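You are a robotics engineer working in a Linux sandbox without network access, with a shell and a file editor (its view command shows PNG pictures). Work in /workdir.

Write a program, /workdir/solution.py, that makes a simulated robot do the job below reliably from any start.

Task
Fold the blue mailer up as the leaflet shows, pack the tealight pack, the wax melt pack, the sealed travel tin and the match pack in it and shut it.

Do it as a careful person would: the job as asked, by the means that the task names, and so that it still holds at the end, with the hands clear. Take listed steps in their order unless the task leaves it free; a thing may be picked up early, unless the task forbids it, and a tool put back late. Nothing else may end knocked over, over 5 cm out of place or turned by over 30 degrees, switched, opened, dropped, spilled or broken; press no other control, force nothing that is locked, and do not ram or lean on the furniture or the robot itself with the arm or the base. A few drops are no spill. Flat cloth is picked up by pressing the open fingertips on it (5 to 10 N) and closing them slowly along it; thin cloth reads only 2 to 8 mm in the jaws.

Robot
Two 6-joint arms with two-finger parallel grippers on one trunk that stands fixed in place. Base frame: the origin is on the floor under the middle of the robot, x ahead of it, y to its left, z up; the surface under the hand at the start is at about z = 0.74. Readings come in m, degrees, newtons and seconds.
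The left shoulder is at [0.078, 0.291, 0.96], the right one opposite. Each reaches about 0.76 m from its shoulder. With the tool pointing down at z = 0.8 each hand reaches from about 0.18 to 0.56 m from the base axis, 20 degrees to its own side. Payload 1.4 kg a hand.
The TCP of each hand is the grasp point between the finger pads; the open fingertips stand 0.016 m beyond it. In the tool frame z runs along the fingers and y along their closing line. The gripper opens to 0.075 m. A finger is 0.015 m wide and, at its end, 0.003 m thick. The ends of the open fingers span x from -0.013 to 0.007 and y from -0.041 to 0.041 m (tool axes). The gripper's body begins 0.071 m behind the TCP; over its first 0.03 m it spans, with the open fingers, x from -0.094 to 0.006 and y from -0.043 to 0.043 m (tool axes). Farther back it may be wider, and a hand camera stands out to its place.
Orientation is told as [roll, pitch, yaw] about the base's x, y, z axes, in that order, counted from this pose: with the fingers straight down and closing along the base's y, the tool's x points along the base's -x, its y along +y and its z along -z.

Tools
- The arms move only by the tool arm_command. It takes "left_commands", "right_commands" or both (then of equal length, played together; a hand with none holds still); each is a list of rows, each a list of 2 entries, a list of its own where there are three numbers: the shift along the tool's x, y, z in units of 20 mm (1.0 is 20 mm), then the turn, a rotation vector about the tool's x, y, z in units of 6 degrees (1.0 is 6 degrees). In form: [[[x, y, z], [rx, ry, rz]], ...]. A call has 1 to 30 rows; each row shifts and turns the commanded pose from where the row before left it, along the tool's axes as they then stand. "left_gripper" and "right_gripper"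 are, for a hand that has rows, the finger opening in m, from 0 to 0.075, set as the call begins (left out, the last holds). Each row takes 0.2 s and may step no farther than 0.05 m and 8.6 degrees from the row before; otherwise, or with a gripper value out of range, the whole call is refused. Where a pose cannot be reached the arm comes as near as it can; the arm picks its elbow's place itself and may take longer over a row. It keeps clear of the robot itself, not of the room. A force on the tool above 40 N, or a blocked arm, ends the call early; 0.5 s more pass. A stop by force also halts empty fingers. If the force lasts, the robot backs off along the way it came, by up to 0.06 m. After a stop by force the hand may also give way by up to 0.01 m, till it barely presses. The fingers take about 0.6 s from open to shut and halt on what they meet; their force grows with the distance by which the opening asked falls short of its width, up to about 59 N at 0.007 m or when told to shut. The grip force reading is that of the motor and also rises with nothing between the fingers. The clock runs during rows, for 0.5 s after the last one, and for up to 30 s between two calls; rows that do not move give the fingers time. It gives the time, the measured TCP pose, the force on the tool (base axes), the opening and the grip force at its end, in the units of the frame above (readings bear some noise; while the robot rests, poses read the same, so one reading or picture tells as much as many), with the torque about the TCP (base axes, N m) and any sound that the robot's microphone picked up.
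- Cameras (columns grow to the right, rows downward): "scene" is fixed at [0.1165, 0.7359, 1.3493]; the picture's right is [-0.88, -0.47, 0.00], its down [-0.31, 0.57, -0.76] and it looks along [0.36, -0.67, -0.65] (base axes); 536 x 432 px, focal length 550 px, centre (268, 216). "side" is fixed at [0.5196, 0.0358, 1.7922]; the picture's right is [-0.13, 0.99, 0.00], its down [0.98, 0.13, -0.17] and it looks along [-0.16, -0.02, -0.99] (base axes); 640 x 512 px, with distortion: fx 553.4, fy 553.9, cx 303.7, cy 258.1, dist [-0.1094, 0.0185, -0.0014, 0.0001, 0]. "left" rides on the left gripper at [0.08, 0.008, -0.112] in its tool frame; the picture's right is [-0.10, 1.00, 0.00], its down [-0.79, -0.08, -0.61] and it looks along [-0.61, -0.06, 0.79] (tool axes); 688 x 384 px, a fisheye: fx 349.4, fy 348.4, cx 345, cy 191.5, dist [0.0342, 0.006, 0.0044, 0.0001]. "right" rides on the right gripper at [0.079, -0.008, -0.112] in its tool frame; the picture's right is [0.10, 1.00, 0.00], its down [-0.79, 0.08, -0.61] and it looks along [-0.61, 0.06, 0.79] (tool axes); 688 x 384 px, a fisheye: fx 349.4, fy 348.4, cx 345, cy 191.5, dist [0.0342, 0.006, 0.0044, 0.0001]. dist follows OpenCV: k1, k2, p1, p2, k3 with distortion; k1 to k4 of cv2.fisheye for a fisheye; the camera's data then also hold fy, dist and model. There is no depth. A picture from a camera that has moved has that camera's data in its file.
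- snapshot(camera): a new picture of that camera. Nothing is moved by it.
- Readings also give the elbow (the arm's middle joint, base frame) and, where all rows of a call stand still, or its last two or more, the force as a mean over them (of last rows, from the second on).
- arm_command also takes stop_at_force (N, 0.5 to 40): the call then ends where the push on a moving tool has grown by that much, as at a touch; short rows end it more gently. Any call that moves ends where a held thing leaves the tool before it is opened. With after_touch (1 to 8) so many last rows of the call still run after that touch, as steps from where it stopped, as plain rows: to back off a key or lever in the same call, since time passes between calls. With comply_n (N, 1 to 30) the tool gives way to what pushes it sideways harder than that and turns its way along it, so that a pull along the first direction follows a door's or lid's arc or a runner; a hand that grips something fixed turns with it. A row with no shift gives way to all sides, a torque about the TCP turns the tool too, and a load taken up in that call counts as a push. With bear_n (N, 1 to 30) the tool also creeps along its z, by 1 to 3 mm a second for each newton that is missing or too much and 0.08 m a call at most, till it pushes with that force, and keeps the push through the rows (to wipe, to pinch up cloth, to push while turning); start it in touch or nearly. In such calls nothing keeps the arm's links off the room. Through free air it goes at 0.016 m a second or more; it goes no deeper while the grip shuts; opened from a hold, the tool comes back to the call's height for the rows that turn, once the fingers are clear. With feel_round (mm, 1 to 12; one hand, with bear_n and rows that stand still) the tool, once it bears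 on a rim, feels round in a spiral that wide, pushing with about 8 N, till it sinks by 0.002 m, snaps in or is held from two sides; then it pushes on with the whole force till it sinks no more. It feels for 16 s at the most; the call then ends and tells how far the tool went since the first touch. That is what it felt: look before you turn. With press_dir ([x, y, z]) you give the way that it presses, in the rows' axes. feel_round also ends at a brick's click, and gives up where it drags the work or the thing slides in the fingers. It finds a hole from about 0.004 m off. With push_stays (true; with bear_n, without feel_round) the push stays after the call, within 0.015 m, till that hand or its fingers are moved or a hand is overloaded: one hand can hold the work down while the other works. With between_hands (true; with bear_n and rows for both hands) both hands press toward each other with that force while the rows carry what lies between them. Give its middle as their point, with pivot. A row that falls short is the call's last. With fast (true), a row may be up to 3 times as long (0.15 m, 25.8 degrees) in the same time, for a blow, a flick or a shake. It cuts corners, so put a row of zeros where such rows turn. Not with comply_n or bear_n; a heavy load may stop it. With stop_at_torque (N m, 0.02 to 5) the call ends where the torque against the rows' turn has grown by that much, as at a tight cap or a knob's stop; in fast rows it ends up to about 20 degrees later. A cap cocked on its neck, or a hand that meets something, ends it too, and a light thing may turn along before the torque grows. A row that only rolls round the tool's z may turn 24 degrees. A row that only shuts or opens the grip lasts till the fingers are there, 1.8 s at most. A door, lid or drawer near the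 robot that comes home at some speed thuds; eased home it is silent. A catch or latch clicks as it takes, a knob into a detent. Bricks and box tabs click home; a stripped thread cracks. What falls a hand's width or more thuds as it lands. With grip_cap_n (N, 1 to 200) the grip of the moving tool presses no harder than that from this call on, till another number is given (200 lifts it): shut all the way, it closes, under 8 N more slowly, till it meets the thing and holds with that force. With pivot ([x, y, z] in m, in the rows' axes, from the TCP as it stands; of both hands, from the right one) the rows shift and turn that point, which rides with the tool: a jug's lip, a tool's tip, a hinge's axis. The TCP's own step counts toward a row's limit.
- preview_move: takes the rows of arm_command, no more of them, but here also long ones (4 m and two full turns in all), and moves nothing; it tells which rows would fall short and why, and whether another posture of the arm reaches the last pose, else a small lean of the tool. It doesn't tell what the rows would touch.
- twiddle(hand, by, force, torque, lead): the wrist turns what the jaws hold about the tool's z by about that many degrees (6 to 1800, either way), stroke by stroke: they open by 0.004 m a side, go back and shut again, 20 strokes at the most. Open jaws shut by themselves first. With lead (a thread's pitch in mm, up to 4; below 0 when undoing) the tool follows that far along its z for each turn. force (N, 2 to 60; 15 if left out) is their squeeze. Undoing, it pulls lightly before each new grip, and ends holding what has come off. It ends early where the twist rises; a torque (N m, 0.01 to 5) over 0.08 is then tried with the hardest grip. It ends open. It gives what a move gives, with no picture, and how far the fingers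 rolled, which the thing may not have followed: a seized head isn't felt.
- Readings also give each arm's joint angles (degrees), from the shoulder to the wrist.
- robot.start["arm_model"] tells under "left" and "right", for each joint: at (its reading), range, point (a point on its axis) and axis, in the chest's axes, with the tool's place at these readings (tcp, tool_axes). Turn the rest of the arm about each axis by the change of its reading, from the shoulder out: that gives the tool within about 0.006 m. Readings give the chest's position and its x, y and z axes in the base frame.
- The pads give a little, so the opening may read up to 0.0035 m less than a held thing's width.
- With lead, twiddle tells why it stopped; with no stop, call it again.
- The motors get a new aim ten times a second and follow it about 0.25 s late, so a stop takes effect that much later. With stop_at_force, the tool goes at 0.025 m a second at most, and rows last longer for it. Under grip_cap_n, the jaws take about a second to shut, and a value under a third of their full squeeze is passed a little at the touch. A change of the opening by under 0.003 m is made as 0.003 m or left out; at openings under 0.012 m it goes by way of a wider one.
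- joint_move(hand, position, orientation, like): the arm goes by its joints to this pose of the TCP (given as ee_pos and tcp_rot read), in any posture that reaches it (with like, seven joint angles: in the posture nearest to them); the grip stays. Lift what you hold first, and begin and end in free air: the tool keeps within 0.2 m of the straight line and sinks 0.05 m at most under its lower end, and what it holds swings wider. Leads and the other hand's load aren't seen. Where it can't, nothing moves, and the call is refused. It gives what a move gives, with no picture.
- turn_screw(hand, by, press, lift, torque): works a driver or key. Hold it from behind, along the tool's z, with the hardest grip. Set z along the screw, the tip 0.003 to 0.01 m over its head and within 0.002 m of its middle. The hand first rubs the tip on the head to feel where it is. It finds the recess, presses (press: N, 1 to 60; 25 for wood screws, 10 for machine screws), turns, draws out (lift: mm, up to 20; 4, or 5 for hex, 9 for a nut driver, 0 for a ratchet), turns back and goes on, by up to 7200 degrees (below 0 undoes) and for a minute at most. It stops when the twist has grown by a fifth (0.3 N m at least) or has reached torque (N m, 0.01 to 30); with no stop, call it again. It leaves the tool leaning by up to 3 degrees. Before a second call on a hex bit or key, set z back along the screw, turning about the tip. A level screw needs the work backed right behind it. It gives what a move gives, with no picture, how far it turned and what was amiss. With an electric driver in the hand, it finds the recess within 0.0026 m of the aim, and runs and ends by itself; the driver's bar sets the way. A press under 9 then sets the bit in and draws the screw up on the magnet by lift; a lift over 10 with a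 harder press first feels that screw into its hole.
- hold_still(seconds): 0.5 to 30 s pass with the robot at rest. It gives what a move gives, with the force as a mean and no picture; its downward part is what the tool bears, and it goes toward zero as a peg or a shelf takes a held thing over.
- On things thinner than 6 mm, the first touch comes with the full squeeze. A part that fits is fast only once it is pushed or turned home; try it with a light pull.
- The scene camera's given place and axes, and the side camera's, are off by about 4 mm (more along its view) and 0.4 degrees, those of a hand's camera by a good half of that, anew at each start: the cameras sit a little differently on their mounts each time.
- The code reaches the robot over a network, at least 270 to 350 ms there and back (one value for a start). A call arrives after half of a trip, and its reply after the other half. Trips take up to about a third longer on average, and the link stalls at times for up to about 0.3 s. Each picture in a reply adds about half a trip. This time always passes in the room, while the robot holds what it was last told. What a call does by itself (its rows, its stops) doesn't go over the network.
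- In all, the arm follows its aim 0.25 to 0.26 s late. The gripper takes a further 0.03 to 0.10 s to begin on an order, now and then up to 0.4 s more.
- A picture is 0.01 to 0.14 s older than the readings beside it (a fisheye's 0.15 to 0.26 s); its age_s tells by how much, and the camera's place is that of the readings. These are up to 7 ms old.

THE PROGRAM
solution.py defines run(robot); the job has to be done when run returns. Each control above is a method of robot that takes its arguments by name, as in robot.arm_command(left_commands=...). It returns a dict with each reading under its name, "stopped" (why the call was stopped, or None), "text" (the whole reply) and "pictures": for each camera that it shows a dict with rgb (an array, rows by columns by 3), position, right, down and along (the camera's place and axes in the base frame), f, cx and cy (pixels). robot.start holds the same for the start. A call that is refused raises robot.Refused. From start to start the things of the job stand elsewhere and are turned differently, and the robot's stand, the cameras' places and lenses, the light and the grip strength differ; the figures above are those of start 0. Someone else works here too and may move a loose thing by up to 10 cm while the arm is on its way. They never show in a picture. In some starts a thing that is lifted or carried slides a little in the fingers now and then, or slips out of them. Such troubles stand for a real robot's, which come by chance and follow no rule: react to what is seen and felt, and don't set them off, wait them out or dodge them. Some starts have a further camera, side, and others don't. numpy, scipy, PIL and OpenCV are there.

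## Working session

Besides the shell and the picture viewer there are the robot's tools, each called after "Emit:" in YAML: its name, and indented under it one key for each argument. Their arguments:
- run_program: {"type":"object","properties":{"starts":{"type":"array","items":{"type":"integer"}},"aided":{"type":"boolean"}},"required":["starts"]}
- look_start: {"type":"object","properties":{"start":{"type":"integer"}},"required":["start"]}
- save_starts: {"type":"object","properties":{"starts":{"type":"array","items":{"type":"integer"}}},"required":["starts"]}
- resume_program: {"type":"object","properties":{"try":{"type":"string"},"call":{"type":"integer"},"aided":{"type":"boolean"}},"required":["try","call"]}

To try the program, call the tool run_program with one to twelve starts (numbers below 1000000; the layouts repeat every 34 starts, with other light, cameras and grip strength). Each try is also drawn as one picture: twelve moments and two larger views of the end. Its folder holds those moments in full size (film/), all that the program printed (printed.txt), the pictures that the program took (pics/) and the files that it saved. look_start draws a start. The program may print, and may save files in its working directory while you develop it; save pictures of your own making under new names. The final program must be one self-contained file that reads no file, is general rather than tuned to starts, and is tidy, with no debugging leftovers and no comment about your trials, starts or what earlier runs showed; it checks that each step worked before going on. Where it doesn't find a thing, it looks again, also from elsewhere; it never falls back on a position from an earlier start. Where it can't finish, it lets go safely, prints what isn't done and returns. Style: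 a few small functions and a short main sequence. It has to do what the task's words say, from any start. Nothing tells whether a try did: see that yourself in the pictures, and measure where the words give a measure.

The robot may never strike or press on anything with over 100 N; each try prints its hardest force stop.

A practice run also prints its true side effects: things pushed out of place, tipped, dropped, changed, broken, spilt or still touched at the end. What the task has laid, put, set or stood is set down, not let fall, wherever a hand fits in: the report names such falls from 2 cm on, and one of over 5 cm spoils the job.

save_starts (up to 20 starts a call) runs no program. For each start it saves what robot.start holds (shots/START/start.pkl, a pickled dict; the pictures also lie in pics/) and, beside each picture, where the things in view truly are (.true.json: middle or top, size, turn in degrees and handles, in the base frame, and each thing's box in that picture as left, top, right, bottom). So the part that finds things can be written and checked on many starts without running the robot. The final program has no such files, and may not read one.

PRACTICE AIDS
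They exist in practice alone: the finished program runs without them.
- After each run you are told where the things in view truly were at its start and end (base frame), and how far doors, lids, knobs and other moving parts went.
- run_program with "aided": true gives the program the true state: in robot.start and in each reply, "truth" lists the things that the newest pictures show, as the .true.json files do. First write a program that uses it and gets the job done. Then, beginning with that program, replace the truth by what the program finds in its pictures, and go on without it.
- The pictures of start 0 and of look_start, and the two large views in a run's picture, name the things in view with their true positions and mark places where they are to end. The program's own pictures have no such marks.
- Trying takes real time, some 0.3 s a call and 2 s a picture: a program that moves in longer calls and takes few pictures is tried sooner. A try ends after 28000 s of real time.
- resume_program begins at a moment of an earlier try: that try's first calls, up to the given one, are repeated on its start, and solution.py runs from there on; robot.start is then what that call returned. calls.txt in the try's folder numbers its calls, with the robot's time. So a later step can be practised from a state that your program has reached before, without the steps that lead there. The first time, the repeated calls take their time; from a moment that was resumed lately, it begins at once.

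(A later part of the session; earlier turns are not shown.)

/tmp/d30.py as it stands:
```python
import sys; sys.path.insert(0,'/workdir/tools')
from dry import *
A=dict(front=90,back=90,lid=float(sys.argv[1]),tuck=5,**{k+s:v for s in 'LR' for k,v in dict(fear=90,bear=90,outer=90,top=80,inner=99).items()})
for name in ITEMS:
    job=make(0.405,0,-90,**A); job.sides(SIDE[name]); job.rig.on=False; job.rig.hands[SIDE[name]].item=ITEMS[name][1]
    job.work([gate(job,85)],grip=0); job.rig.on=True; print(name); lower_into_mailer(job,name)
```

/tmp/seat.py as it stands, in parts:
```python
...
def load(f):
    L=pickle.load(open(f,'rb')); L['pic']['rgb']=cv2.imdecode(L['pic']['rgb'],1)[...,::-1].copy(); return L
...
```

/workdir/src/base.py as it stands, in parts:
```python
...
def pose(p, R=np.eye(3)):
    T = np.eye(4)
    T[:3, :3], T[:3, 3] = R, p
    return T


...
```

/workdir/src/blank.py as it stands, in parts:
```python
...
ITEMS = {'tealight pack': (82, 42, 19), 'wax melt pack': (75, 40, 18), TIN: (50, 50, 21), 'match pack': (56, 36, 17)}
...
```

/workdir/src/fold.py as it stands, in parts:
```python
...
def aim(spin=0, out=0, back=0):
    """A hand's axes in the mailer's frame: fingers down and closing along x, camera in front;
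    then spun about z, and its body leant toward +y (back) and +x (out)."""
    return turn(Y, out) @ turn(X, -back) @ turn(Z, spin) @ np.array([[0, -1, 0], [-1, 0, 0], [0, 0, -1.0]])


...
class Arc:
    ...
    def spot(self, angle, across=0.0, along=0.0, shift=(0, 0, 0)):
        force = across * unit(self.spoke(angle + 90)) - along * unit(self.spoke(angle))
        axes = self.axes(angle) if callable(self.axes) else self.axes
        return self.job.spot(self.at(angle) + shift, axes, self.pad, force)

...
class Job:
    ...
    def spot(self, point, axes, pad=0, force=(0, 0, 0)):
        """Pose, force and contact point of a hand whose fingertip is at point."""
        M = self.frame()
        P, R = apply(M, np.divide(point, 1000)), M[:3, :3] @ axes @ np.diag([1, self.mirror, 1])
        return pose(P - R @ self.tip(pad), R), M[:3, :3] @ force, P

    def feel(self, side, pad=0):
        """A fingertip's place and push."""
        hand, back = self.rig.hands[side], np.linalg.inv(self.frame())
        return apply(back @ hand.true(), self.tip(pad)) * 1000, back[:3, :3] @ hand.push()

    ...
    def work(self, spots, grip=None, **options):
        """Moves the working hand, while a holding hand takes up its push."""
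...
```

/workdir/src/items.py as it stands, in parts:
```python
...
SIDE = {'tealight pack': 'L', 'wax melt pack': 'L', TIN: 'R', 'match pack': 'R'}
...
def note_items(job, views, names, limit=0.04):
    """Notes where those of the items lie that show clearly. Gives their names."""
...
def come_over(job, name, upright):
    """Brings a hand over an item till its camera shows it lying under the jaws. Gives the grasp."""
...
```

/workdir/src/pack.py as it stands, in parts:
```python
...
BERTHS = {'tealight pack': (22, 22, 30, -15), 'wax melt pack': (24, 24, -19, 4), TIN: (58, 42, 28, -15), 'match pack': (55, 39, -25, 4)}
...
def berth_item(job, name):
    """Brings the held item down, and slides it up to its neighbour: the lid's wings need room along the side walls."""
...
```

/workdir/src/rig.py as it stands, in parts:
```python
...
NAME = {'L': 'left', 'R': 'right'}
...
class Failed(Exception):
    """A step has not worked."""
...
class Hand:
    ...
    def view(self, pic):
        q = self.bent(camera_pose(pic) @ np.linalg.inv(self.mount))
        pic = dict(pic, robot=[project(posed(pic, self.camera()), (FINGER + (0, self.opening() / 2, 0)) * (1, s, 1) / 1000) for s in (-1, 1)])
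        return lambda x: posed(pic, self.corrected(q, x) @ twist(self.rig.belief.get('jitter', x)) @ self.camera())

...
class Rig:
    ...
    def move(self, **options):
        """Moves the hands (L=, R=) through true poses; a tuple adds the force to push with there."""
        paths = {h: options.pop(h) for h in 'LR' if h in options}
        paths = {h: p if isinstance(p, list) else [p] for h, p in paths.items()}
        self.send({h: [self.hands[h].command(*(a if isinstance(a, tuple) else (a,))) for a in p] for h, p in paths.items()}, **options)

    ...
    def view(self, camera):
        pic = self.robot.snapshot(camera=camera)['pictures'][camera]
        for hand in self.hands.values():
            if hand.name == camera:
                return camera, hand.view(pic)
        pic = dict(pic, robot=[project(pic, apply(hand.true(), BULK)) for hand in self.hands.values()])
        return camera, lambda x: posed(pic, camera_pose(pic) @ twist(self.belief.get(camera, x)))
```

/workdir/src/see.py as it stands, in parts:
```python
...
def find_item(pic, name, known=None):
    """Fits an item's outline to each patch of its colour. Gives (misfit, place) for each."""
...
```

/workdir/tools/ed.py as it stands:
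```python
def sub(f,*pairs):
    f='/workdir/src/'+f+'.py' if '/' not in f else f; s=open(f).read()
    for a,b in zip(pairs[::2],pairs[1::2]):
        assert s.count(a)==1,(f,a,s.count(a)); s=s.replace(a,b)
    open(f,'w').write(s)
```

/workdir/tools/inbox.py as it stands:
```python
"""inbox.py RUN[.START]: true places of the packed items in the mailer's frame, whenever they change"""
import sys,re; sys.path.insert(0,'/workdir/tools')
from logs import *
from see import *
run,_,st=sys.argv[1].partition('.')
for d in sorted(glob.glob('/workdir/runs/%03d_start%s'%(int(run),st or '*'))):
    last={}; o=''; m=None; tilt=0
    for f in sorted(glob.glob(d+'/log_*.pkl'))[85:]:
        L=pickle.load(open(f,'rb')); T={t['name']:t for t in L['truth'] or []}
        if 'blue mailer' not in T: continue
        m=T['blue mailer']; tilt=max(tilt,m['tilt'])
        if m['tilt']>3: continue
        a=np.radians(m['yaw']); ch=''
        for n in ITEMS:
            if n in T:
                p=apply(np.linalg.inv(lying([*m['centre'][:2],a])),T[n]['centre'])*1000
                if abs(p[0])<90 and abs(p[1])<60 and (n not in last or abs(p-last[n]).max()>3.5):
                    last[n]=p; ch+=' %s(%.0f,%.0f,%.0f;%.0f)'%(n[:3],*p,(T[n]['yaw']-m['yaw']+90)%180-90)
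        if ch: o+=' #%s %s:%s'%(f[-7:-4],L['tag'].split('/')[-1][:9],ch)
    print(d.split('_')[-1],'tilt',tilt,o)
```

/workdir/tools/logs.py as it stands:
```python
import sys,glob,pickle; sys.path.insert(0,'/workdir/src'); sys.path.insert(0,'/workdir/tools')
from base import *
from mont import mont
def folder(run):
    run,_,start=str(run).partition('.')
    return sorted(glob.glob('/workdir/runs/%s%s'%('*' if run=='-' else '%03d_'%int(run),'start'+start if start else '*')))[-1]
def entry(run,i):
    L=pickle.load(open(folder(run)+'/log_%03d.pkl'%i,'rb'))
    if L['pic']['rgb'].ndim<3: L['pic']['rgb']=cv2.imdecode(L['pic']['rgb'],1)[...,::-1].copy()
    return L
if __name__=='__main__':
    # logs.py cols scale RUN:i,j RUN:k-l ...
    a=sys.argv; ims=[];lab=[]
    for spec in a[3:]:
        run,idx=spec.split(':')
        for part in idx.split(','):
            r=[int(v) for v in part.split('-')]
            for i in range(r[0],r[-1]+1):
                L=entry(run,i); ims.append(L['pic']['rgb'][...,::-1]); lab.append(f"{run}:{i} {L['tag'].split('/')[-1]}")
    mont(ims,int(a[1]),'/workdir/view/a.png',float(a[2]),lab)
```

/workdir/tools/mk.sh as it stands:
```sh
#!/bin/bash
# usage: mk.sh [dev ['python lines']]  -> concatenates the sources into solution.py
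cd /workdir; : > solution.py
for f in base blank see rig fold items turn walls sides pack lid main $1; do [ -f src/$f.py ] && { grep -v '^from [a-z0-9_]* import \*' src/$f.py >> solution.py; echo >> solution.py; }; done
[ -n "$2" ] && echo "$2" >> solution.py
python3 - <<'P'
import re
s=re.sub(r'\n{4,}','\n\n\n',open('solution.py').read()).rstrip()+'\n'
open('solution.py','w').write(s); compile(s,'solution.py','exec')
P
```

```bash
cd /workdir && cp -r src old/src_083 && python3 - <<'E'
import sys; sys.path.insert(0,'tools')
from ed import sub
sub('items', '''def seek_items(job, names):''', '''def glance(job, side):
    """Notes the loose items under a hand. Gives their names."""
    return note_items(job, [job.rig.view(NAME[side])], [name for name in ITEMS if SIDE[name] == side and name not in job.packed])


def seek_items(job, names):''')
sub('items', '''    for _ in range(4):
        grasp = come_over(job, name, upright)''', '''    for play in (26, 16, 26, 12):
        grasp = come_over(job, name, upright)''')
sub('items', 'min(75, width + 26)', 'min(75, width + play)')
sub('items', '''        job.rig.move(**{side: T @ pose(-0.07 * Z)})
    raise Failed('the %s does not come into the jaws' % name)''', '''        job.rig.move(**{side: T @ pose(-0.07 * Z)})
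        glance(job, side)
    raise Failed('the %s does not come into the jaws' % name)''')
sub('items', '''    if name not in note_items(job, [job.rig.view(NAME[side])], [other for other in ITEMS if SIDE[other] == side and other not in job.packed], 0.04):''', '''    if name not in glance(job, side):''')
sub('pack', "(24, 24, -19, 4)", "(24, 24, -22, 4)")
sub('pack', '''def berth_item(job, name):
    """Brings the held item down, and slides it up to its neighbour: the lid's wings need room along the side walls."""
    out, x, y, lean = BERTHS[name]
    floor, axes = 6 + ITEMS[name][1] / 2 * np.sin(np.radians(abs(lean))), aim(90, 0, lean)
    job.work([job.spot((out, y, floor + 22), axes)], step=0.008)
    job.work([job.spot((out, y, floor + 8), axes)], step=0.008)
    berth = job.spot((x, y, floor), axes)[0]
''', '''def berth_item(job, name):
    """Brings the held item down, nearer the front if it lands on the item behind it,
    and slides it up to its neighbour: the lid's wings need room along the side walls."""
    out, x, y, lean = BERTHS[name]
    for y, lean in (y, lean), (y - 6, lean + 6):
        floor, axes = 6 + ITEMS[name][1] / 2 * np.sin(np.radians(abs(lean))), aim(90, 0, lean)
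        job.work([job.spot((out, y, floor + 25), axes)], step=0.008)
        job.work([job.spot((out, y, floor + 4), axes)], step=0.008)
        height = job.feel(job.worker)[0][2]
        if y > 0 or height < floor + 15:
            break
    floor = max(floor, height - 9)
    berth = job.spot((x, y, floor), axes)[0]
''')
E
sed -n 1,40p src/pack.py; cat > /tmp/fi.py <<'E'
import sys; sys.path.insert(0,'/workdir/tools')
from logs import *
from see import *
for n in (106,107,109):
    L=pickle.load(open('/workdir/runs/083_start102/log_%03d.pkl'%n,'rb'))
    pic=dict(L['pic'],rgb=cv2.imdecode(L['pic']['rgb'],1)[...,::-1])
    print(find_item(pic,'match pack',np.array([0.403,-0.302,2.69])))
E
python3 /tmp/fi.py; python3 /tmp/d30.py 0 2>&1 | tail -15
```

```text
from sides import *

BERTHS = {'tealight pack': (22, 22, 30, -15), 'wax melt pack': (24, 24, -22, 4), TIN: (58, 42, 28, -15), 'match pack': (55, 39, -25, 4)}
ENTRY = aim(90, 0, -20)


def in_mailer(job, name):
    """Whether the hand's camera shows the item's colour on the mailer's floor."""
    pic = job.rig.view(NAME[SIDE[name]])[1](job.belief.x)
    floor = np.array([(x, y, 15) for x in range(-76, 77, 4) for y in range(-52, 57, 4)]) / 1000
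    return sample(item_mask(pic['rgb'], name), project(pic, apply(job.belief.place(), floor))[None]).sum() > 20


def gate(job, height):
    return job.spot((175, -35, height), aim(90, 0, -12))


def berth_item(job, name):
    """Brings the held item down, nearer the front if it lands on the item behind it,
    and slides it up to its neighbour: the lid's wings need room along the side walls."""
    out, x, y, lean = BERTHS[name]
    for y, lean in (y, lean), (y - 6, lean + 6):
        floor, axes = 6 + ITEMS[name][1] / 2 * np.sin(np.radians(abs(lean))), aim(90, 0, lean)
        job.work([job.spot((out, y, floor + 25), axes)], step=0.008)
        job.work([job.spot((out, y, floor + 4), axes)], step=0.008)
        height = job.feel(job.worker)[0][2]
        if y > 0 or height < floor + 15:
            break
    floor = max(floor, height - 9)
    berth = job.spot((x, y, floor), axes)[0]
    set_down(job, name, berth)
    ease_grip(job, name, berth)
    job.work([job.spot((x, y, floor + 22), axes), job.spot((x, y * 0.4, 45), ENTRY), job.spot((x, y * 0.4, 85), ENTRY)], step=0.012)


def lower_into_mailer(job, name):
    """Lowers the held item near the middle, with the hand leant away from the lid."""
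    y = BERTHS[name][2] * 0.4
    for x in 57 - ITEMS[name][0] / 2 - np.array([0, 8, 16]):
        job.work([job.spot((x, y, 85), ENTRY)])
[(np.float64(0.01530990755518195), array([ 0.46148171, -0.2579168 ,  2.70752142]))]
[(np.float64(0.012896213465098828), array([ 0.46264819, -0.25788612,  2.70003857]))]
[(np.float64(0.014375933102162819), array([ 0.4626858 , -0.25740122,  2.69470169]))]
 2 lower_into_mailer:40 
 3 lower_into_mailer:42 
 4 berth_item:24 R back:f=3(@0) R lid:f=0(@0) R lid:rail=9(@0) R tuck:j6=0(@0)
 5 berth_item:25 R back:f=3(@0) R base:f=6(@0) R lid:f=0(@0) R lid:j6=7(@0) R lid:rail=9(@0) R tuck:j6=0(@0)
 6 set_down:124 R back:f=3(@0) R base:f=2(@1) R lid:f=0(@0) R lid:j6=5(@1) R lid:rail=9(@0) R tuck:j6=0(@0)
 7 ease_grip:130 R back:f=0(@0) R base:f=1(@0) R lid:f=0(@0) R lid:j6=5(@0) R lid:rail=9(@0) R tuck:j6=0(@0)
 8 berth_item:33 R back:f=0(@0) R lid:f=0(@0) R lid:rail=9(@0) R tuck:j6=0(@0)
match pack
 2 lower_into_mailer:40 
 3 lower_into_mailer:42 R front:f=6(@0)
 4 berth_item:24 R front:f=8(@0) R lid:j6=7(@0) R tuck:j56=5(@0) R tuck:j6=0(@0)
 5 berth_item:25 R base:f=7(@0) R front:f=3(@0) R lid:j6=0(@0) R tuck:j56=7(@0) R tuck:j6=0(@0)
 6 set_down:124 R base:f=3(@1) R front:f=1(@1) R lid:j6=0(@0) R tuck:j56=7(@0) R tuck:j6=0(@0)
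 7 ease_grip:130 R base:f=2(@0) R front:f=0(@0) R lid:j6=0(@0) R tuck:j56=8(@0) R tuck:j6=0(@0)
 8 berth_item:33 R front:f=4(@0) R lid:j6=5(@0) R tuck:j56=6(@0) R tuck:j6=0(@0)
```

```bash
cd /workdir && tools/mk.sh dev 'DEV.retry=True' && wc -l solution.py
```

```text
2085 solution.py
```

Emit:
run_program:
  starts: [93,70,95,102]
  aided: true

```text
start 93: the program ran to its end; ended at 927 s after 527 calls; force stops 0; side effects: none; picture: runs/084_start93/film.png
truly, at the start (base frame, m): blue mailer middle [0.457, 0.11, 0.741], turned -88.0 degrees; tealight pack middle [0.566, 0.313, 0.749], turned 149.0 degrees; blue mailer inside top [0.461, 0.11, 0.743], turned -88.0 degrees; wax melt pack middle [0.371, 0.403, 0.749], turned 166.0 degrees; sealed travel tin middle [0.634, -0.186, 0.75], turned -155.0 degrees; match pack middle [0.487, -0.231, 0.748], turned -86.0 degrees; blue mailer left front ear middle [0.366, 0.223, 0.741], turned to -0.0 degrees (shut 90.0, open 0.0); blue mailer front wall middle [0.369, 0.107, 0.741], turned to 0.0 degrees (shut 90.0, open 0.0); blue mailer left outer wall middle [0.453, 0.233, 0.741], turned to -0.0 degrees (shut 90.0, open 0.0); blue mailer left wall top middle [0.452, 0.265, 0.741], turned to 0.0 degrees (shut 90.0, open 0.0); blue votive cup middle [0.44, -0.46, 0.766], turned -90.0 degrees; blue mailer left inner wall middle [0.45, 0.297, 0.741], turned to 0.0 degrees (shut 90.0, open 0.0); green votive cup middle [0.44, -0.56, 0.766], turned -90.0 degrees; blue mailer left back ear middle [0.54, 0.229, 0.741], turned to 0.0 degrees (shut 90.0, open 0.0); blue mailer right front ear middle [0.375, -0.009, 0.741], turned to -0.0 degrees (shut 90.0, open 0.0); blue mailer back wall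 middle [0.545, 0.113, 0.741], turned to -0.0 degrees (shut 90.0, open 0.0)
truly, at the end (base frame, m): blue votive cup middle [0.44, -0.46, 0.766], turned -90.0 degrees; blue mailer left wall top middle [0.424, 0.103, 0.8], turned to 80.3 degrees (shut 90.0, open 0.0); blue mailer right wall top middle [0.417, -0.078, 0.8], turned to 82.0 degrees (shut 90.0, open 0.0); blue mailer left outer wall middle [0.425, 0.106, 0.771], turned to 89.6 degrees (shut 90.0, open 0.0); blue mailer left inner wall middle [0.424, 0.099, 0.772], turned to 98.8 degrees (shut 90.0, open 0.0); blue mailer right outer wall middle [0.417, -0.081, 0.771], turned to 89.6 degrees (shut 90.0, open 0.0); blue mailer right inner wall middle [0.417, -0.074, 0.772], turned to 97.2 degrees (shut 90.0, open 0.0); blue mailer right lid wing middle [0.417, -0.069, 0.776], turned to 91.5 degrees (shut 90.0, open 0.0); green votive cup middle [0.44, -0.56, 0.766], turned -90.0 degrees; white votive cup middle [0.54, -0.46, 0.766], turned -90.0 degrees; blue mailer front wall middle [0.361, 0.015, 0.77], turned to 89.2 degrees (shut 90.0, open 0.0); blue mailer tuck flap middle [0.364, 0.015, 0.769], turned to 88.5 degrees (shut 90.0, open 0.0); blue mailer lid middle [0.421, 0.012, 0.797], turned to 91.1 degrees (shut 90.0, open 0.0); red votive cup middle [0.54, -0.56, 0.766], turned -90.0 degrees
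truly, parts that move: blue mailer left front ear turns from 90 (shut) to 0 (open) degrees: -0 at the start, -18.8 to 165.7 on the way, 89.5 at the end; blue mailer front wall turns from 90 (shut) to 0 (open) degrees: 0 at the start, 0 to 143.2 on the way, 89.2 at the end; blue mailer left outer wall turns from 90 (shut) to 0 (open) degrees: -0 at the start, -0 to 90.7 on the way, 89.6 at the end; blue mailer left wall top turns from 90 (shut) to 0 (open) degrees: 0 at the start, 0 to 98.5 on the way, 80.3 at the end; blue mailer left inner wall turns from 90 (shut) to 0 (open) degrees: 0 at the start, 0 to 111.4 on the way, 98.8 at the end; blue mailer left back ear turns from 90 (shut) to 0 (open) degrees: 0 at the start, -25.5 to 172 on the way, 89.5 at the end; blue mailer right front ear turns from 90 (shut) to 0 (open) degrees: -0 at the start, -18.8 to 166.7 on the way, 89.5 at the end; blue mailer back wall turns from 90 (shut) to 0 (open) degrees: -0 at the start, -0 to 145.5 on the way, 89.7 at the end
END 922.2

start 70: the program ran to its end; ended at 924 s after 515 calls; force stops 0; side effects: none; picture: runs/084_start70/film.png
truly, at the start (base frame, m): blue mailer middle [0.312, -0.066, 0.741], turned -109.0 degrees; tealight pack middle [0.271, 0.24, 0.749], turned -80.0 degrees; blue mailer inside top [0.316, -0.068, 0.743], turned -109.0 degrees; wax melt pack middle [0.51, 0.255, 0.749], turned -26.0 degrees; sealed travel tin middle [0.272, -0.382, 0.75], turned -158.0 degrees; match pack middle [0.598, -0.283, 0.748], turned -77.0 degrees; blue mailer right back ear middle [0.356, -0.204, 0.741], turned to 0.0 degrees (shut 90.0, open 0.0); blue mailer right lid wing middle [0.445, -0.221, 0.741], turned to 0.0 degrees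 (shut 90.0, open 0.0); blue mailer right wall top middle [0.262, -0.213, 0.741], turned to 0.0 degrees (shut 90.0, open 0.0); blue mailer right inner wall middle [0.252, -0.243, 0.741], turned to 0.0 degrees (shut 90.0, open 0.0); blue mailer right outer wall middle [0.272, -0.182, 0.741], turned to -0.0 degrees (shut 90.0, open 0.0); blue mailer back wall middle [0.395, -0.095, 0.741], turned to -0.0 degrees (shut 90.0, open 0.0); blue mailer lid middle [0.477, -0.123, 0.741], turned to -0.0 degrees (shut 90.0, open 0.0); blue mailer left front ear middle [0.267, 0.072, 0.741], turned to -0.0 degrees (shut 90.0, open 0.0); blue mailer right front ear middle [0.192, -0.148, 0.741], turned to -0.0 degrees (shut 90.0, open 0.0); blue mailer left outer wall middle [0.351, 0.05, 0.741], turned to -0.0 degrees (shut 90.0, open 0.0)
truly, at the end (base frame, m): blue mailer left wall top middle [0.412, 0.101, 0.8], turned to 80.4 degrees (shut 90.0, open 0.0); blue mailer left outer wall middle [0.412, 0.104, 0.771], turned to 89.6 degrees (shut 90.0, open 0.0); blue mailer right wall top middle [0.407, -0.079, 0.8], turned to 80.5 degrees (shut 90.0, open 0.0); blue mailer left inner wall middle [0.412, 0.097, 0.772], turned to 98.8 degrees (shut 90.0, open 0.0); blue mailer right outer wall middle [0.407, -0.083, 0.771], turned to 89.6 degrees (shut 90.0, open 0.0); blue mailer right inner wall middle [0.407, -0.076, 0.772], turned to 98.7 degrees (shut 90.0, open 0.0); blue votive cup middle [0.34, -0.61, 0.766], turned -90.0 degrees; blue mailer front wall middle [0.35, 0.012, 0.77], turned to 89.1 degrees (shut 90.0, open 0.0); white votive cup middle [0.44, -0.61, 0.766], turned -90.0 degrees; blue mailer tuck flap middle [0.353, 0.012, 0.769], turned to 88.6 degrees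 (shut 90.0, open 0.0); blue mailer lid middle [0.409, 0.011, 0.797], turned to 91.0 degrees (shut 90.0, open 0.0); blue mailer back wall middle [0.468, 0.009, 0.771], turned to 91.3 degrees (shut 90.0, open 0.0); green votive cup middle [0.34, -0.71, 0.766], turned -90.0 degrees; red votive cup middle [0.44, -0.71, 0.766], turned -90.0 degrees
truly, parts that move: blue mailer right back ear turns from 90 (shut) to 0 (open) degrees: 0 at the start, -26.7 to 172 on the way, 89.5 at the end; blue mailer right lid wing turns from 90 (shut) to 0 (open) degrees: 0 at the start, 0 to 172 on the way, 92.3 at the end; blue mailer right wall top turns from 90 (shut) to 0 (open) degrees: 0 at the start, 0 to 99 on the way, 80.5 at the end; blue mailer right inner wall turns from 90 (shut) to 0 (open) degrees: 0 at the start, 0 to 111.9 on the way, 98.7 at the end; blue mailer right outer wall turns from 90 (shut) to 0 (open) degrees: -0 at the start, -0 to 90.6 on the way, 89.6 at the end; blue mailer back wall turns from 90 (shut) to 0 (open) degrees: -0 at the start, -0 to 145.9 on the way, 91.3 at the end; blue mailer lid turns from 90 (shut) to 0 (open) degrees: -0 at the start, -8.9 to 91 on the way, 91 at the end; blue mailer left front ear turns from 90 (shut) to 0 (open) degrees: -0 at the start, -29.4 to 167 on the way, 89.5 at the end
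END 919.5

start 95: the program ran to its end; ended at 1001 s after 563 calls; force stops 0; side effects: none; picture: runs/084_start95/film.png
truly, at the start (base frame, m): blue mailer middle [0.465, -0.037, 0.741], turned -107.0 degrees; tealight pack middle [0.529, 0.236, 0.749], turned -172.0 degrees; blue mailer inside top [0.469, -0.038, 0.743], turned -107.0 degrees; wax melt pack middle [0.635, 0.189, 0.749], turned -111.0 degrees; sealed travel tin middle [0.582, -0.395, 0.75], turned -132.0 degrees; match pack middle [0.583, -0.275, 0.748], turned -89.0 degrees; blue mailer right front ear middle [0.348, -0.122, 0.741], turned to -0.0 degrees (shut 90.0, open 0.0); blue mailer right wall top middle [0.419, -0.185, 0.741], turned to 0.0 degrees (shut 90.0, open 0.0); blue mailer right outer wall middle [0.429, -0.154, 0.741], turned to -0.0 degrees (shut 90.0, open 0.0); blue mailer right inner wall middle [0.41, -0.215, 0.741], turned to 0.0 degrees (shut 90.0, open 0.0); blue mailer right back ear middle [0.513, -0.174, 0.741], turned to 0.0 degrees (shut 90.0, open 0.0); blue mailer front wall middle [0.382, -0.011, 0.741], turned to 0.0 degrees (shut 90.0, open 0.0); blue mailer back wall middle [0.549, -0.064, 0.741], turned to -0.0 degrees (shut 90.0, open 0.0); blue mailer right lid wing middle [0.602, -0.188, 0.741], turned to 0.0 degrees (shut 90.0, open 0.0); blue mailer left front ear middle [0.417, 0.099, 0.741], turned to -0.0 degrees (shut 90.0, open 0.0); blue mailer left outer wall middle [0.502, 0.08, 0.741], turned to -0.0 degrees (shut 90.0, open 0.0)
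truly, at the end (base frame, m): blue mailer middle [0.42, 0.008, 0.741], turned -91.0 degrees; blue mailer left wall top middle [0.421, 0.098, 0.8], turned to 80.0 degrees (shut 90.0, open 0.0); blue mailer left outer wall middle [0.421, 0.101, 0.771], turned to 89.6 degrees (shut 90.0, open 0.0); blue mailer left inner wall middle [0.421, 0.094, 0.772], turned to 99.2 degrees (shut 90.0, open 0.0); blue mailer right wall top middle [0.418, -0.082, 0.8], turned to 80.8 degrees (shut 90.0, open 0.0); blue mailer left lid wing middle [0.421, 0.089, 0.776], turned to 92.0 degrees (shut 90.0, open 0.0); blue mailer right outer wall middle [0.418, -0.086, 0.771], turned to 89.6 degrees (shut 90.0, open 0.0); blue mailer right inner wall middle [0.418, -0.078, 0.772], turned to 98.4 degrees (shut 90.0, open 0.0); blue mailer right lid wing middle [0.418, -0.073, 0.776], turned to 91.7 degrees (shut 90.0, open 0.0); blue votive cup middle [0.49, -0.56, 0.766], turned -90.0 degrees; blue mailer front wall middle [0.36, 0.009, 0.77], turned to 89.2 degrees (shut 90.0, open 0.0); blue mailer tuck flap middle [0.363, 0.009, 0.769], turned to 88.5 degrees (shut 90.0, open 0.0); blue mailer lid middle [0.42, 0.008, 0.797], turned to 91.1 degrees (shut 90.0, open 0.0); blue mailer back wall middle [0.478, 0.007, 0.771], turned to 91.2 degrees (shut 90.0, open 0.0); white votive cup middle [0.59, -0.56, 0.766], turned -90.0 degrees; green votive cup middle [0.49, -0.66, 0.766], turned -90.0 degrees
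truly, parts that move: blue mailer right front ear turns from 90 (shut) to 0 (open) degrees: -0 at the start, -21.3 to 166 on the way, 89.5 at the end; blue mailer right wall top turns from 90 (shut) to 0 (open) degrees: 0 at the start, 0 to 99 on the way, 80.8 at the end; blue mailer right outer wall turns from 90 (shut) to 0 (open) degrees: -0 at the start, -0.4 to 90.7 on the way, 89.6 at the end; blue mailer right inner wall turns from 90 (shut) to 0 (open) degrees: 0 at the start, 0 to 111.1 on the way, 98.4 at the end; blue mailer right back ear turns from 90 (shut) to 0 (open) degrees: 0 at the start, -28.4 to 168.3 on the way, 89.6 at the end; blue mailer front wall turns from 90 (shut) to 0 (open) degrees: 0 at the start, 0 to 144.3 on the way, 89.2 at the end; blue mailer back wall turns from 90 (shut) to 0 (open) degrees: -0 at the start, -0 to 147.1 on the way, 91.2 at the end; blue mailer right lid wing turns from 90 (shut) to 0 (open) degrees: 0 at the start, 0 to 172 on the way, 91.7 at the end
END 995.6

start 102: the program ran to its end; ended at 929 s after 501 calls; force stops 0; side effects: none; picture: runs/084_start102/film.png
truly, at the start (base frame, m): blue mailer middle [0.363, 0.011, 0.741], turned -43.0 degrees; tealight pack middle [0.249, 0.328, 0.749], turned -103.0 degrees; blue mailer inside top [0.365, 0.014, 0.743], turned -43.0 degrees; wax melt pack middle [0.353, 0.337, 0.749], turned 24.0 degrees; sealed travel tin middle [0.365, -0.221, 0.75], turned 72.0 degrees; match pack middle [0.401, -0.306, 0.748], turned -26.0 degrees; blue mailer left back ear middle [0.337, 0.154, 0.741], turned to 0.0 degrees (shut 90.0, open 0.0); blue mailer front wall middle [0.303, -0.053, 0.741], turned to 0.0 degrees (shut 90.0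, open 0.0); blue mailer left lid wing middle [0.407, 0.21, 0.741], turned to 0.0 degrees (shut 90.0, open 0.0); blue mailer right front ear middle [0.388, -0.131, 0.741], turned to -0.0 degrees (shut 90.0, open 0.0); blue mailer left outer wall middle [0.273, 0.095, 0.741], turned to -0.0 degrees (shut 90.0, open 0.0); blue mailer left wall top middle [0.249, 0.117, 0.741], turned to 0.0 degrees (shut 90.0, open 0.0); blue mailer left inner wall middle [0.226, 0.139, 0.741], turned to 0.0 degrees (shut 90.0, open 0.0); blue mailer back wall middle [0.423, 0.076, 0.741], turned to -0.0 degrees (shut 90.0, open 0.0); blue mailer lid middle [0.482, 0.139, 0.741], turned to -0.0 degrees (shut 90.0, open 0.0); blue mailer right outer wall middle [0.452, -0.072, 0.741], turned to -0.0 degrees (shut 90.0, open 0.0)
truly, at the end (base frame, m): blue votive cup middle [0.34, -0.46, 0.766], turned -90.0 degrees; white votive cup middle [0.44, -0.46, 0.766], turned -90.0 degrees; blue mailer left wall top middle [0.397, 0.092, 0.8], turned to 80.0 degrees (shut 90.0, open 0.0); green votive cup middle [0.34, -0.56, 0.766], turned -90.0 degrees; blue mailer right wall top middle [0.401, -0.088, 0.8], turned to 82.6 degrees (shut 90.0, open 0.0); blue mailer left outer wall middle [0.397, 0.095, 0.771], turned to 89.6 degrees (shut 90.0, open 0.0); blue mailer left inner wall middle [0.397, 0.088, 0.772], turned to 99.1 degrees (shut 90.0, open 0.0); blue mailer right outer wall middle [0.401, -0.092, 0.771], turned to 89.6 degrees (shut 90.0, open 0.0); blue mailer right inner wall middle [0.401, -0.084, 0.772], turned to 96.6 degrees (shut 90.0, open 0.0); blue mailer right lid wing middle [0.401, -0.08, 0.776], turned to 91.3 degrees (shut 90.0, open 0.0); red votive cup middle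 [0.44, -0.56, 0.766], turned -90.0 degrees; blue mailer front wall middle [0.34, 0.001, 0.77], turned to 89.2 degrees (shut 90.0, open 0.0); blue mailer lid middle [0.399, 0.002, 0.797], turned to 91.1 degrees (shut 90.0, open 0.0); blue mailer back wall middle [0.457, 0.003, 0.771], turned to 91.2 degrees (shut 90.0, open 0.0)
truly, parts that move: blue mailer left back ear turns from 90 (shut) to 0 (open) degrees: 0 at the start, -49.5 to 172 on the way, 89.5 at the end; blue mailer front wall turns from 90 (shut) to 0 (open) degrees: 0 at the start, 0 to 149.4 on the way, 89.2 at the end; blue mailer left lid wing turns from 90 (shut) to 0 (open) degrees: 0 at the start, 0 to 172 on the way, 93.1 at the end; blue mailer right front ear turns from 90 (shut) to 0 (open) degrees: -0 at the start, -36.8 to 166.8 on the way, 89.5 at the end; blue mailer left outer wall turns from 90 (shut) to 0 (open) degrees: -0 at the start, -0 to 90.6 on the way, 89.6 at the end; blue mailer left wall top turns from 90 (shut) to 0 (open) degrees: 0 at the start, 0 to 98.9 on the way, 80 at the end; blue mailer left inner wall turns from 90 (shut) to 0 (open) degrees: 0 at the start, 0 to 111.4 on the way, 99.1 at the end; blue mailer back wall turns from 90 (shut) to 0 (open) degrees: -0 at the start, -0 to 152.2 on the way, 91.2 at the end
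END 923.5
```

```bash
cd /workdir; python3 tools/inbox.py 084; for d in runs/084_start*; do echo "${d#*start}: "; grep 'berth_item' $d/log.txt | cut -c12-120 | awk '{printf "%s %s,%s,%s e%s | ", substr($2,length($2)-5), $5,$6,$7,$11} END{print ""}'; done; grep 'ITEM' runs/084_start102/log.txt | cut -c1-170 | tail -8; grep -c WITHDRAW runs/084_*/log.txt
```

```text
start102 tilt 0  #101 lower_int: tea(-17,10,89;0) #103 in_mailer: tea(-20,29,12;-2) #105 lower_int: wax(-20,-11,89;-2) #107 in_mailer: tea(-21,35,12;2) wax(-23,-18,12;0) #109 lower_int: sea(29,6,88;0) #111 in_mailer: tea(-25,34,12;2) sea(43,25,13;0) #113 lower_int: mat(23,-13,87;0) #115 in_mailer: wax(-30,-19,12;0) sea(42,31,13;-1) mat(36,-25,11;-1)
start70 tilt 0  #101 lower_int: tea(-17,10,87;0) #103 in_mailer: tea(-17,21,12;-8) #105 lower_int: wax(-21,-20,86;-7) #107 in_mailer: tea(-17,35,12;-1) wax(-20,-19,12;-5) #109 lower_int: sea(33,6,93;-41) #111 in_mailer: sea(46,21,13;-38) #115 lower_int: mat(32,-13,86;1) #117 in_mailer: sea(45,29,13;-34) mat(43,-27,11;1) #130 fold_wing: tea(-21,35,12;0)
start93 tilt 0  #101 lower_int: tea(-14,8,90;1) #103 in_mailer: tea(-17,25,12;-4) #105 lower_int: wax(-21,-16,87;-4) #107 in_mailer: tea(-15,37,12;0) wax(-22,-16,12;-6) #112 lower_int: sea(28,3,91;-8) #114 in_mailer: tea(-23,36,12;-1) sea(42,22,13;-3) #116 lower_int: mat(26,-15,87;0) #118 in_mailer: wax(-29,-16,12;-5) sea(42,31,13;-3) mat(39,-26,11;1)
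start95 tilt 0  #114 lower_int: tea(-16,11,87;0) #116 in_mailer: tea(-16,25,12;-5) #118 lower_int: wax(-17,-14,83;-4) #120 in_mailer: tea(-17,35,12;-3) wax(-20,-18,12;-5) #124 lower_int: sea(30,6,92;-2) #126 in_mailer: sea(46,26,13;3) #128 lower_int: mat(33,-11,89;0) #130 in_mailer: sea(46,32,13;4) mat(44,-22,11;0)
102: 
| 29,38,e eF | | 30,18,e eF | | 28,15,e eF | | 28,13,e eF | | 10,78,e eF | | -23,33,e eF | | -21,14,e eF | | -22,9,e eF | | -22,8,e eF | | -9,79,e eF | | 27,38,e eF | | 27,19,e eF | | 24,14,e eF | | 26,14,e eF | | 9,79,e eF | | -26,34,e eF | | -25,15,e eF | | -25,12,e eF | | -24,11,e eF | | -12,80,e eF | 
70: 
| 27,37,e eF | | 28,17,e eF | | 28,14,e eF | | 30,14,e eF | | 10,79,e eF | | -23,32,e eF | | -19,18,e eF | | -20,11,e eF | | -20,11,e eF | | -11,80,e eF | | 26,40,e eF | | 26,20,e eF | | 24,12,e eF | | 26,12,e eF | | 10,84,e eF | | -26,36,e eF | | -25,18,e eF | | -25,14,e eF | | -24,12,e eF | | -11,82,e eF | 
93: 
| 31,37,e eF | | 31,17,e eF | | 30,13,e eF | | 30,12,e eF | | 14,80,e eF | | -21,34,e eF | | -18,16,e eF | | -18,8,e eF | | -18,9,e eF | | -9,80,e eF | | 22,37,e eF | | 25,20,e eF | | 22,12,e eF | | 22,12,e eF | | 6,80,e eF | | -28,34,e eF | | -27,16,e eF | | -26,12,e eF | | -26,10,e eF | | -16,80,e eF | 
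95: 
| 30,35,e eF | | 31,16,e eF | | 28,12,e eF | | 31,12,e eF | | 13,78,e eF | | -22,31,e eF | | -19,13,e eF | | -19,11,e eF | | -19,11,e eF | | -8,78,e eF | | 29,39,e eF | | 30,21,e eF | | 25,13,e eF | | 27,13,e eF | | 10,81,e eF | | -23,35,e eF | | -22,17,e eF | | -23,10,e eF | | -24,11,e eF | | -10,82,e eF | 
 567.7 c304 #96 ITEM pick/come_over  | tealig 251 332 78 err 2 4 1
 580.8 c309 #97 ITEM pick/glance  | tealig 262 268 76 err 2 4 0 | wax me 355 342 24 err 2 5 -0
 583.0 c311 #98 ITEM pick/come_over  | tealig 262 268 76 err 2 4 -0
 603.7 c320 #99 ITEM put_aside/glance  | tealig 450 324 57 err 4 4 0 | wax me unseen (in view at [0.353, 0.337, 0.749])
 606.6 c323 #100 ITEM pick/come_over  | tealig 450 324 57 err 4 4 0
 647.6 c343 #104 ITEM pick/come_over  | wax me 355 340 24 err 2 3 -0
 688.3 c363 #108 ITEM pick/come_over  | sealed 510 -307 27 err 8 2 -3
 727.1 c383 #112 ITEM pick/come_over  | match  406 -304 155 err 5 2 1
runs/084_start102/log.txt:0
runs/084_start70/log.txt:0
runs/084_start93/log.txt:0
runs/084_start95/log.txt:0
```

```bash
cd /workdir && tools/mk.sh dev 'DEV.retry=True; BERTHS[TIN]=(58,42,17,-15); BERTHS["tealight pack"]=(22,22,16,-15)' && tail -3 solution.py
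```

```text
run = dev_run

DEV.retry=True; BERTHS[TIN]=(58,42,17,-15); BERTHS["tealight pack"]=(22,22,16,-15)
```

Emit:
run_program:
  starts: [93,70]
  aided: true

```text
start 93: the program ran to its end; ended at 1049 s after 597 calls; force stops 0; side effects: none; picture: runs/085_start93/film.png
truly, at the start (base frame, m): blue mailer middle [0.457, 0.11, 0.741], turned -88.0 degrees; tealight pack middle [0.566, 0.313, 0.749], turned 149.0 degrees; blue mailer inside top [0.461, 0.11, 0.743], turned -88.0 degrees; wax melt pack middle [0.371, 0.403, 0.749], turned 166.0 degrees; sealed travel tin middle [0.634, -0.186, 0.75], turned -155.0 degrees; match pack middle [0.487, -0.231, 0.748], turned -86.0 degrees; blue mailer left front ear middle [0.366, 0.223, 0.741], turned to -0.0 degrees (shut 90.0, open 0.0); blue mailer front wall middle [0.369, 0.107, 0.741], turned to 0.0 degrees (shut 90.0, open 0.0); blue mailer left outer wall middle [0.453, 0.233, 0.741], turned to -0.0 degrees (shut 90.0, open 0.0); blue mailer left wall top middle [0.452, 0.265, 0.741], turned to 0.0 degrees (shut 90.0, open 0.0); blue votive cup middle [0.44, -0.46, 0.766], turned -90.0 degrees; blue mailer left inner wall middle [0.45, 0.297, 0.741], turned to 0.0 degrees (shut 90.0, open 0.0); green votive cup middle [0.44, -0.56, 0.766], turned -90.0 degrees; blue mailer left back ear middle [0.54, 0.229, 0.741], turned to 0.0 degrees (shut 90.0, open 0.0); blue mailer right front ear middle [0.375, -0.009, 0.741], turned to -0.0 degrees (shut 90.0, open 0.0); blue mailer back wall middle [0.545, 0.113, 0.741], turned to -0.0 degrees (shut 90.0, open 0.0)
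truly, at the end (base frame, m): wax melt pack middle [0.394, 0.015, 0.752], turned 90.0 degrees; blue votive cup middle [0.44, -0.46, 0.766], turned -90.0 degrees; blue mailer left wall top middle [0.431, 0.088, 0.8], turned to 80.3 degrees (shut 90.0, open 0.0); blue mailer right wall top middle [0.433, -0.092, 0.8], turned to 80.9 degrees (shut 90.0, open 0.0); blue mailer left outer wall middle [0.43, 0.092, 0.771], turned to 89.6 degrees (shut 90.0, open 0.0); blue mailer right outer wall middle [0.433, -0.095, 0.771], turned to 89.6 degrees (shut 90.0, open 0.0); blue mailer left lid wing middle [0.429, 0.079, 0.785], turned to 91.8 degrees (shut 90.0, open 0.0); blue mailer right lid wing middle [0.431, -0.084, 0.785], turned to 90.9 degrees (shut 90.0, open 0.0); blue mailer left inner wall middle [0.431, 0.085, 0.772], turned to 98.9 degrees (shut 90.0, open 0.0); green votive cup middle [0.44, -0.56, 0.766], turned -90.0 degrees; white votive cup middle [0.54, -0.46, 0.766], turned -90.0 degrees; blue mailer tuck flap middle [0.376, -0.003, 0.787], turned to 94.6 degrees (shut 90.0, open 0.0); blue mailer front wall middle [0.372, -0.003, 0.77], turned to 89.6 degrees (shut 90.0, open 0.0); blue mailer lid middle [0.434, -0.002, 0.806], turned to 83.9 degrees (shut 90.0, open 0.0); red votive cup middle [0.54, -0.56, 0.766], turned -90.0 degrees; blue mailer back wall middle [0.491, -0.001, 0.771], turned to 89.4 degrees (shut 90.0, open 0.0)
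truly, parts that move: blue mailer left front ear turns from 90 (shut) to 0 (open) degrees: -0 at the start, -20.9 to 165.8 on the way, 89.5 at the end; blue mailer front wall turns from 90 (shut) to 0 (open) degrees: 0 at the start, 0 to 144.2 on the way, 89.6 at the end; blue mailer left outer wall turns from 90 (shut) to 0 (open) degrees: -0 at the start, -0 to 90.6 on the way, 89.6 at the end; blue mailer left wall top turns from 90 (shut) to 0 (open) degrees: 0 at the start, 0 to 97.9 on the way, 80.3 at the end; blue mailer left inner wall turns from 90 (shut) to 0 (open) degrees: 0 at the start, 0 to 111.1 on the way, 98.9 at the end; blue mailer left back ear turns from 90 (shut) to 0 (open) degrees: 0 at the start, -21.6 to 172 on the way, 89.5 at the end; blue mailer right front ear turns from 90 (shut) to 0 (open) degrees: -0 at the start, -20.9 to 166.6 on the way, 89.8 at the end; blue mailer back wall turns from 90 (shut) to 0 (open) degrees: -0 at the start, -0 to 144.1 on the way, 89.4 at the end
retry at 942 c535: the lid does not stay shut
retry at 974 c553: the lid does not stay shut
retry at 1006 c571: the lid does not stay shut
retry at 1039 c589: the lid does not stay shut
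FAILED in shut_lid at 1047.4 the lid does not stay shut

start 70: the program ran to its end; ended at 944 s after 523 calls; force stops 0; side effects: none; picture: runs/085_start70/film.png
truly, at the start (base frame, m): blue mailer middle [0.312, -0.066, 0.741], turned -109.0 degrees; tealight pack middle [0.271, 0.24, 0.749], turned -80.0 degrees; blue mailer inside top [0.316, -0.068, 0.743], turned -109.0 degrees; wax melt pack middle [0.51, 0.255, 0.749], turned -26.0 degrees; sealed travel tin middle [0.272, -0.382, 0.75], turned -158.0 degrees; match pack middle [0.598, -0.283, 0.748], turned -77.0 degrees; blue mailer right back ear middle [0.356, -0.204, 0.741], turned to 0.0 degrees (shut 90.0, open 0.0); blue mailer right lid wing middle [0.445, -0.221, 0.741], turned to 0.0 degrees (shut 90.0, open 0.0); blue mailer right wall top middle [0.262, -0.213, 0.741], turned to 0.0 degrees (shut 90.0, open 0.0); blue mailer right inner wall middle [0.252, -0.243, 0.741], turned to 0.0 degrees (shut 90.0, open 0.0); blue mailer right outer wall middle [0.272, -0.182, 0.741], turned to -0.0 degrees (shut 90.0, open 0.0); blue mailer back wall middle [0.395, -0.095, 0.741], turned to -0.0 degrees (shut 90.0, open 0.0); blue mailer lid middle [0.477, -0.123, 0.741], turned to -0.0 degrees (shut 90.0, open 0.0); blue mailer left front ear middle [0.267, 0.072, 0.741], turned to -0.0 degrees (shut 90.0, open 0.0); blue mailer right front ear middle [0.192, -0.148, 0.741], turned to -0.0 degrees (shut 90.0, open 0.0); blue mailer left outer wall middle [0.351, 0.05, 0.741], turned to -0.0 degrees (shut 90.0, open 0.0)
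truly, at the end (base frame, m): blue mailer left wall top middle [0.417, 0.1, 0.8], turned to 80.9 degrees (shut 90.0, open 0.0); blue mailer left outer wall middle [0.417, 0.104, 0.771], turned to 89.6 degrees (shut 90.0, open 0.0); blue mailer right wall top middle [0.411, -0.08, 0.8], turned to 80.6 degrees (shut 90.0, open 0.0); blue mailer left inner wall middle [0.417, 0.097, 0.772], turned to 98.3 degrees (shut 90.0, open 0.0); blue mailer right outer wall middle [0.411, -0.083, 0.771], turned to 89.6 degrees (shut 90.0, open 0.0); blue mailer right inner wall middle [0.412, -0.076, 0.772], turned to 98.6 degrees (shut 90.0, open 0.0); blue votive cup middle [0.34, -0.61, 0.766], turned -90.0 degrees; blue mailer front wall middle [0.355, 0.012, 0.77], turned to 89.2 degrees (shut 90.0, open 0.0); blue mailer tuck flap middle [0.358, 0.012, 0.769], turned to 88.5 degrees (shut 90.0, open 0.0); blue mailer lid middle [0.415, 0.01, 0.797], turned to 91.1 degrees (shut 90.0, open 0.0); white votive cup middle [0.44, -0.61, 0.766], turned -90.0 degrees; blue mailer back wall middle [0.473, 0.009, 0.771], turned to 91.2 degrees (shut 90.0, open 0.0); green votive cup middle [0.34, -0.71, 0.766], turned -90.0 degrees
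truly, parts that move: blue mailer right back ear turns from 90 (shut) to 0 (open) degrees: 0 at the start, -29.6 to 169.7 on the way, 89.5 at the end; blue mailer right lid wing turns from 90 (shut) to 0 (open) degrees: 0 at the start, 0 to 172 on the way, 91.9 at the end; blue mailer right wall top turns from 90 (shut) to 0 (open) degrees: 0 at the start, 0 to 98.2 on the way, 80.6 at the end; blue mailer right inner wall turns from 90 (shut) to 0 (open) degrees: 0 at the start, 0 to 111.3 on the way, 98.6 at the end; blue mailer right outer wall turns from 90 (shut) to 0 (open) degrees: -0 at the start, -0 to 90.7 on the way, 89.6 at the end; blue mailer back wall turns from 90 (shut) to 0 (open) degrees: -0 at the start, -0 to 147.3 on the way, 91.2 at the end; blue mailer lid turns from 90 (shut) to 0 (open) degrees: -0 at the start, -15.6 to 91.1 on the way, 91.1 at the end; blue mailer left front ear turns from 90 (shut) to 0 (open) degrees: -0 at the start, -22.1 to 166.3 on the way, 89.5 at the end
END 939.1
```

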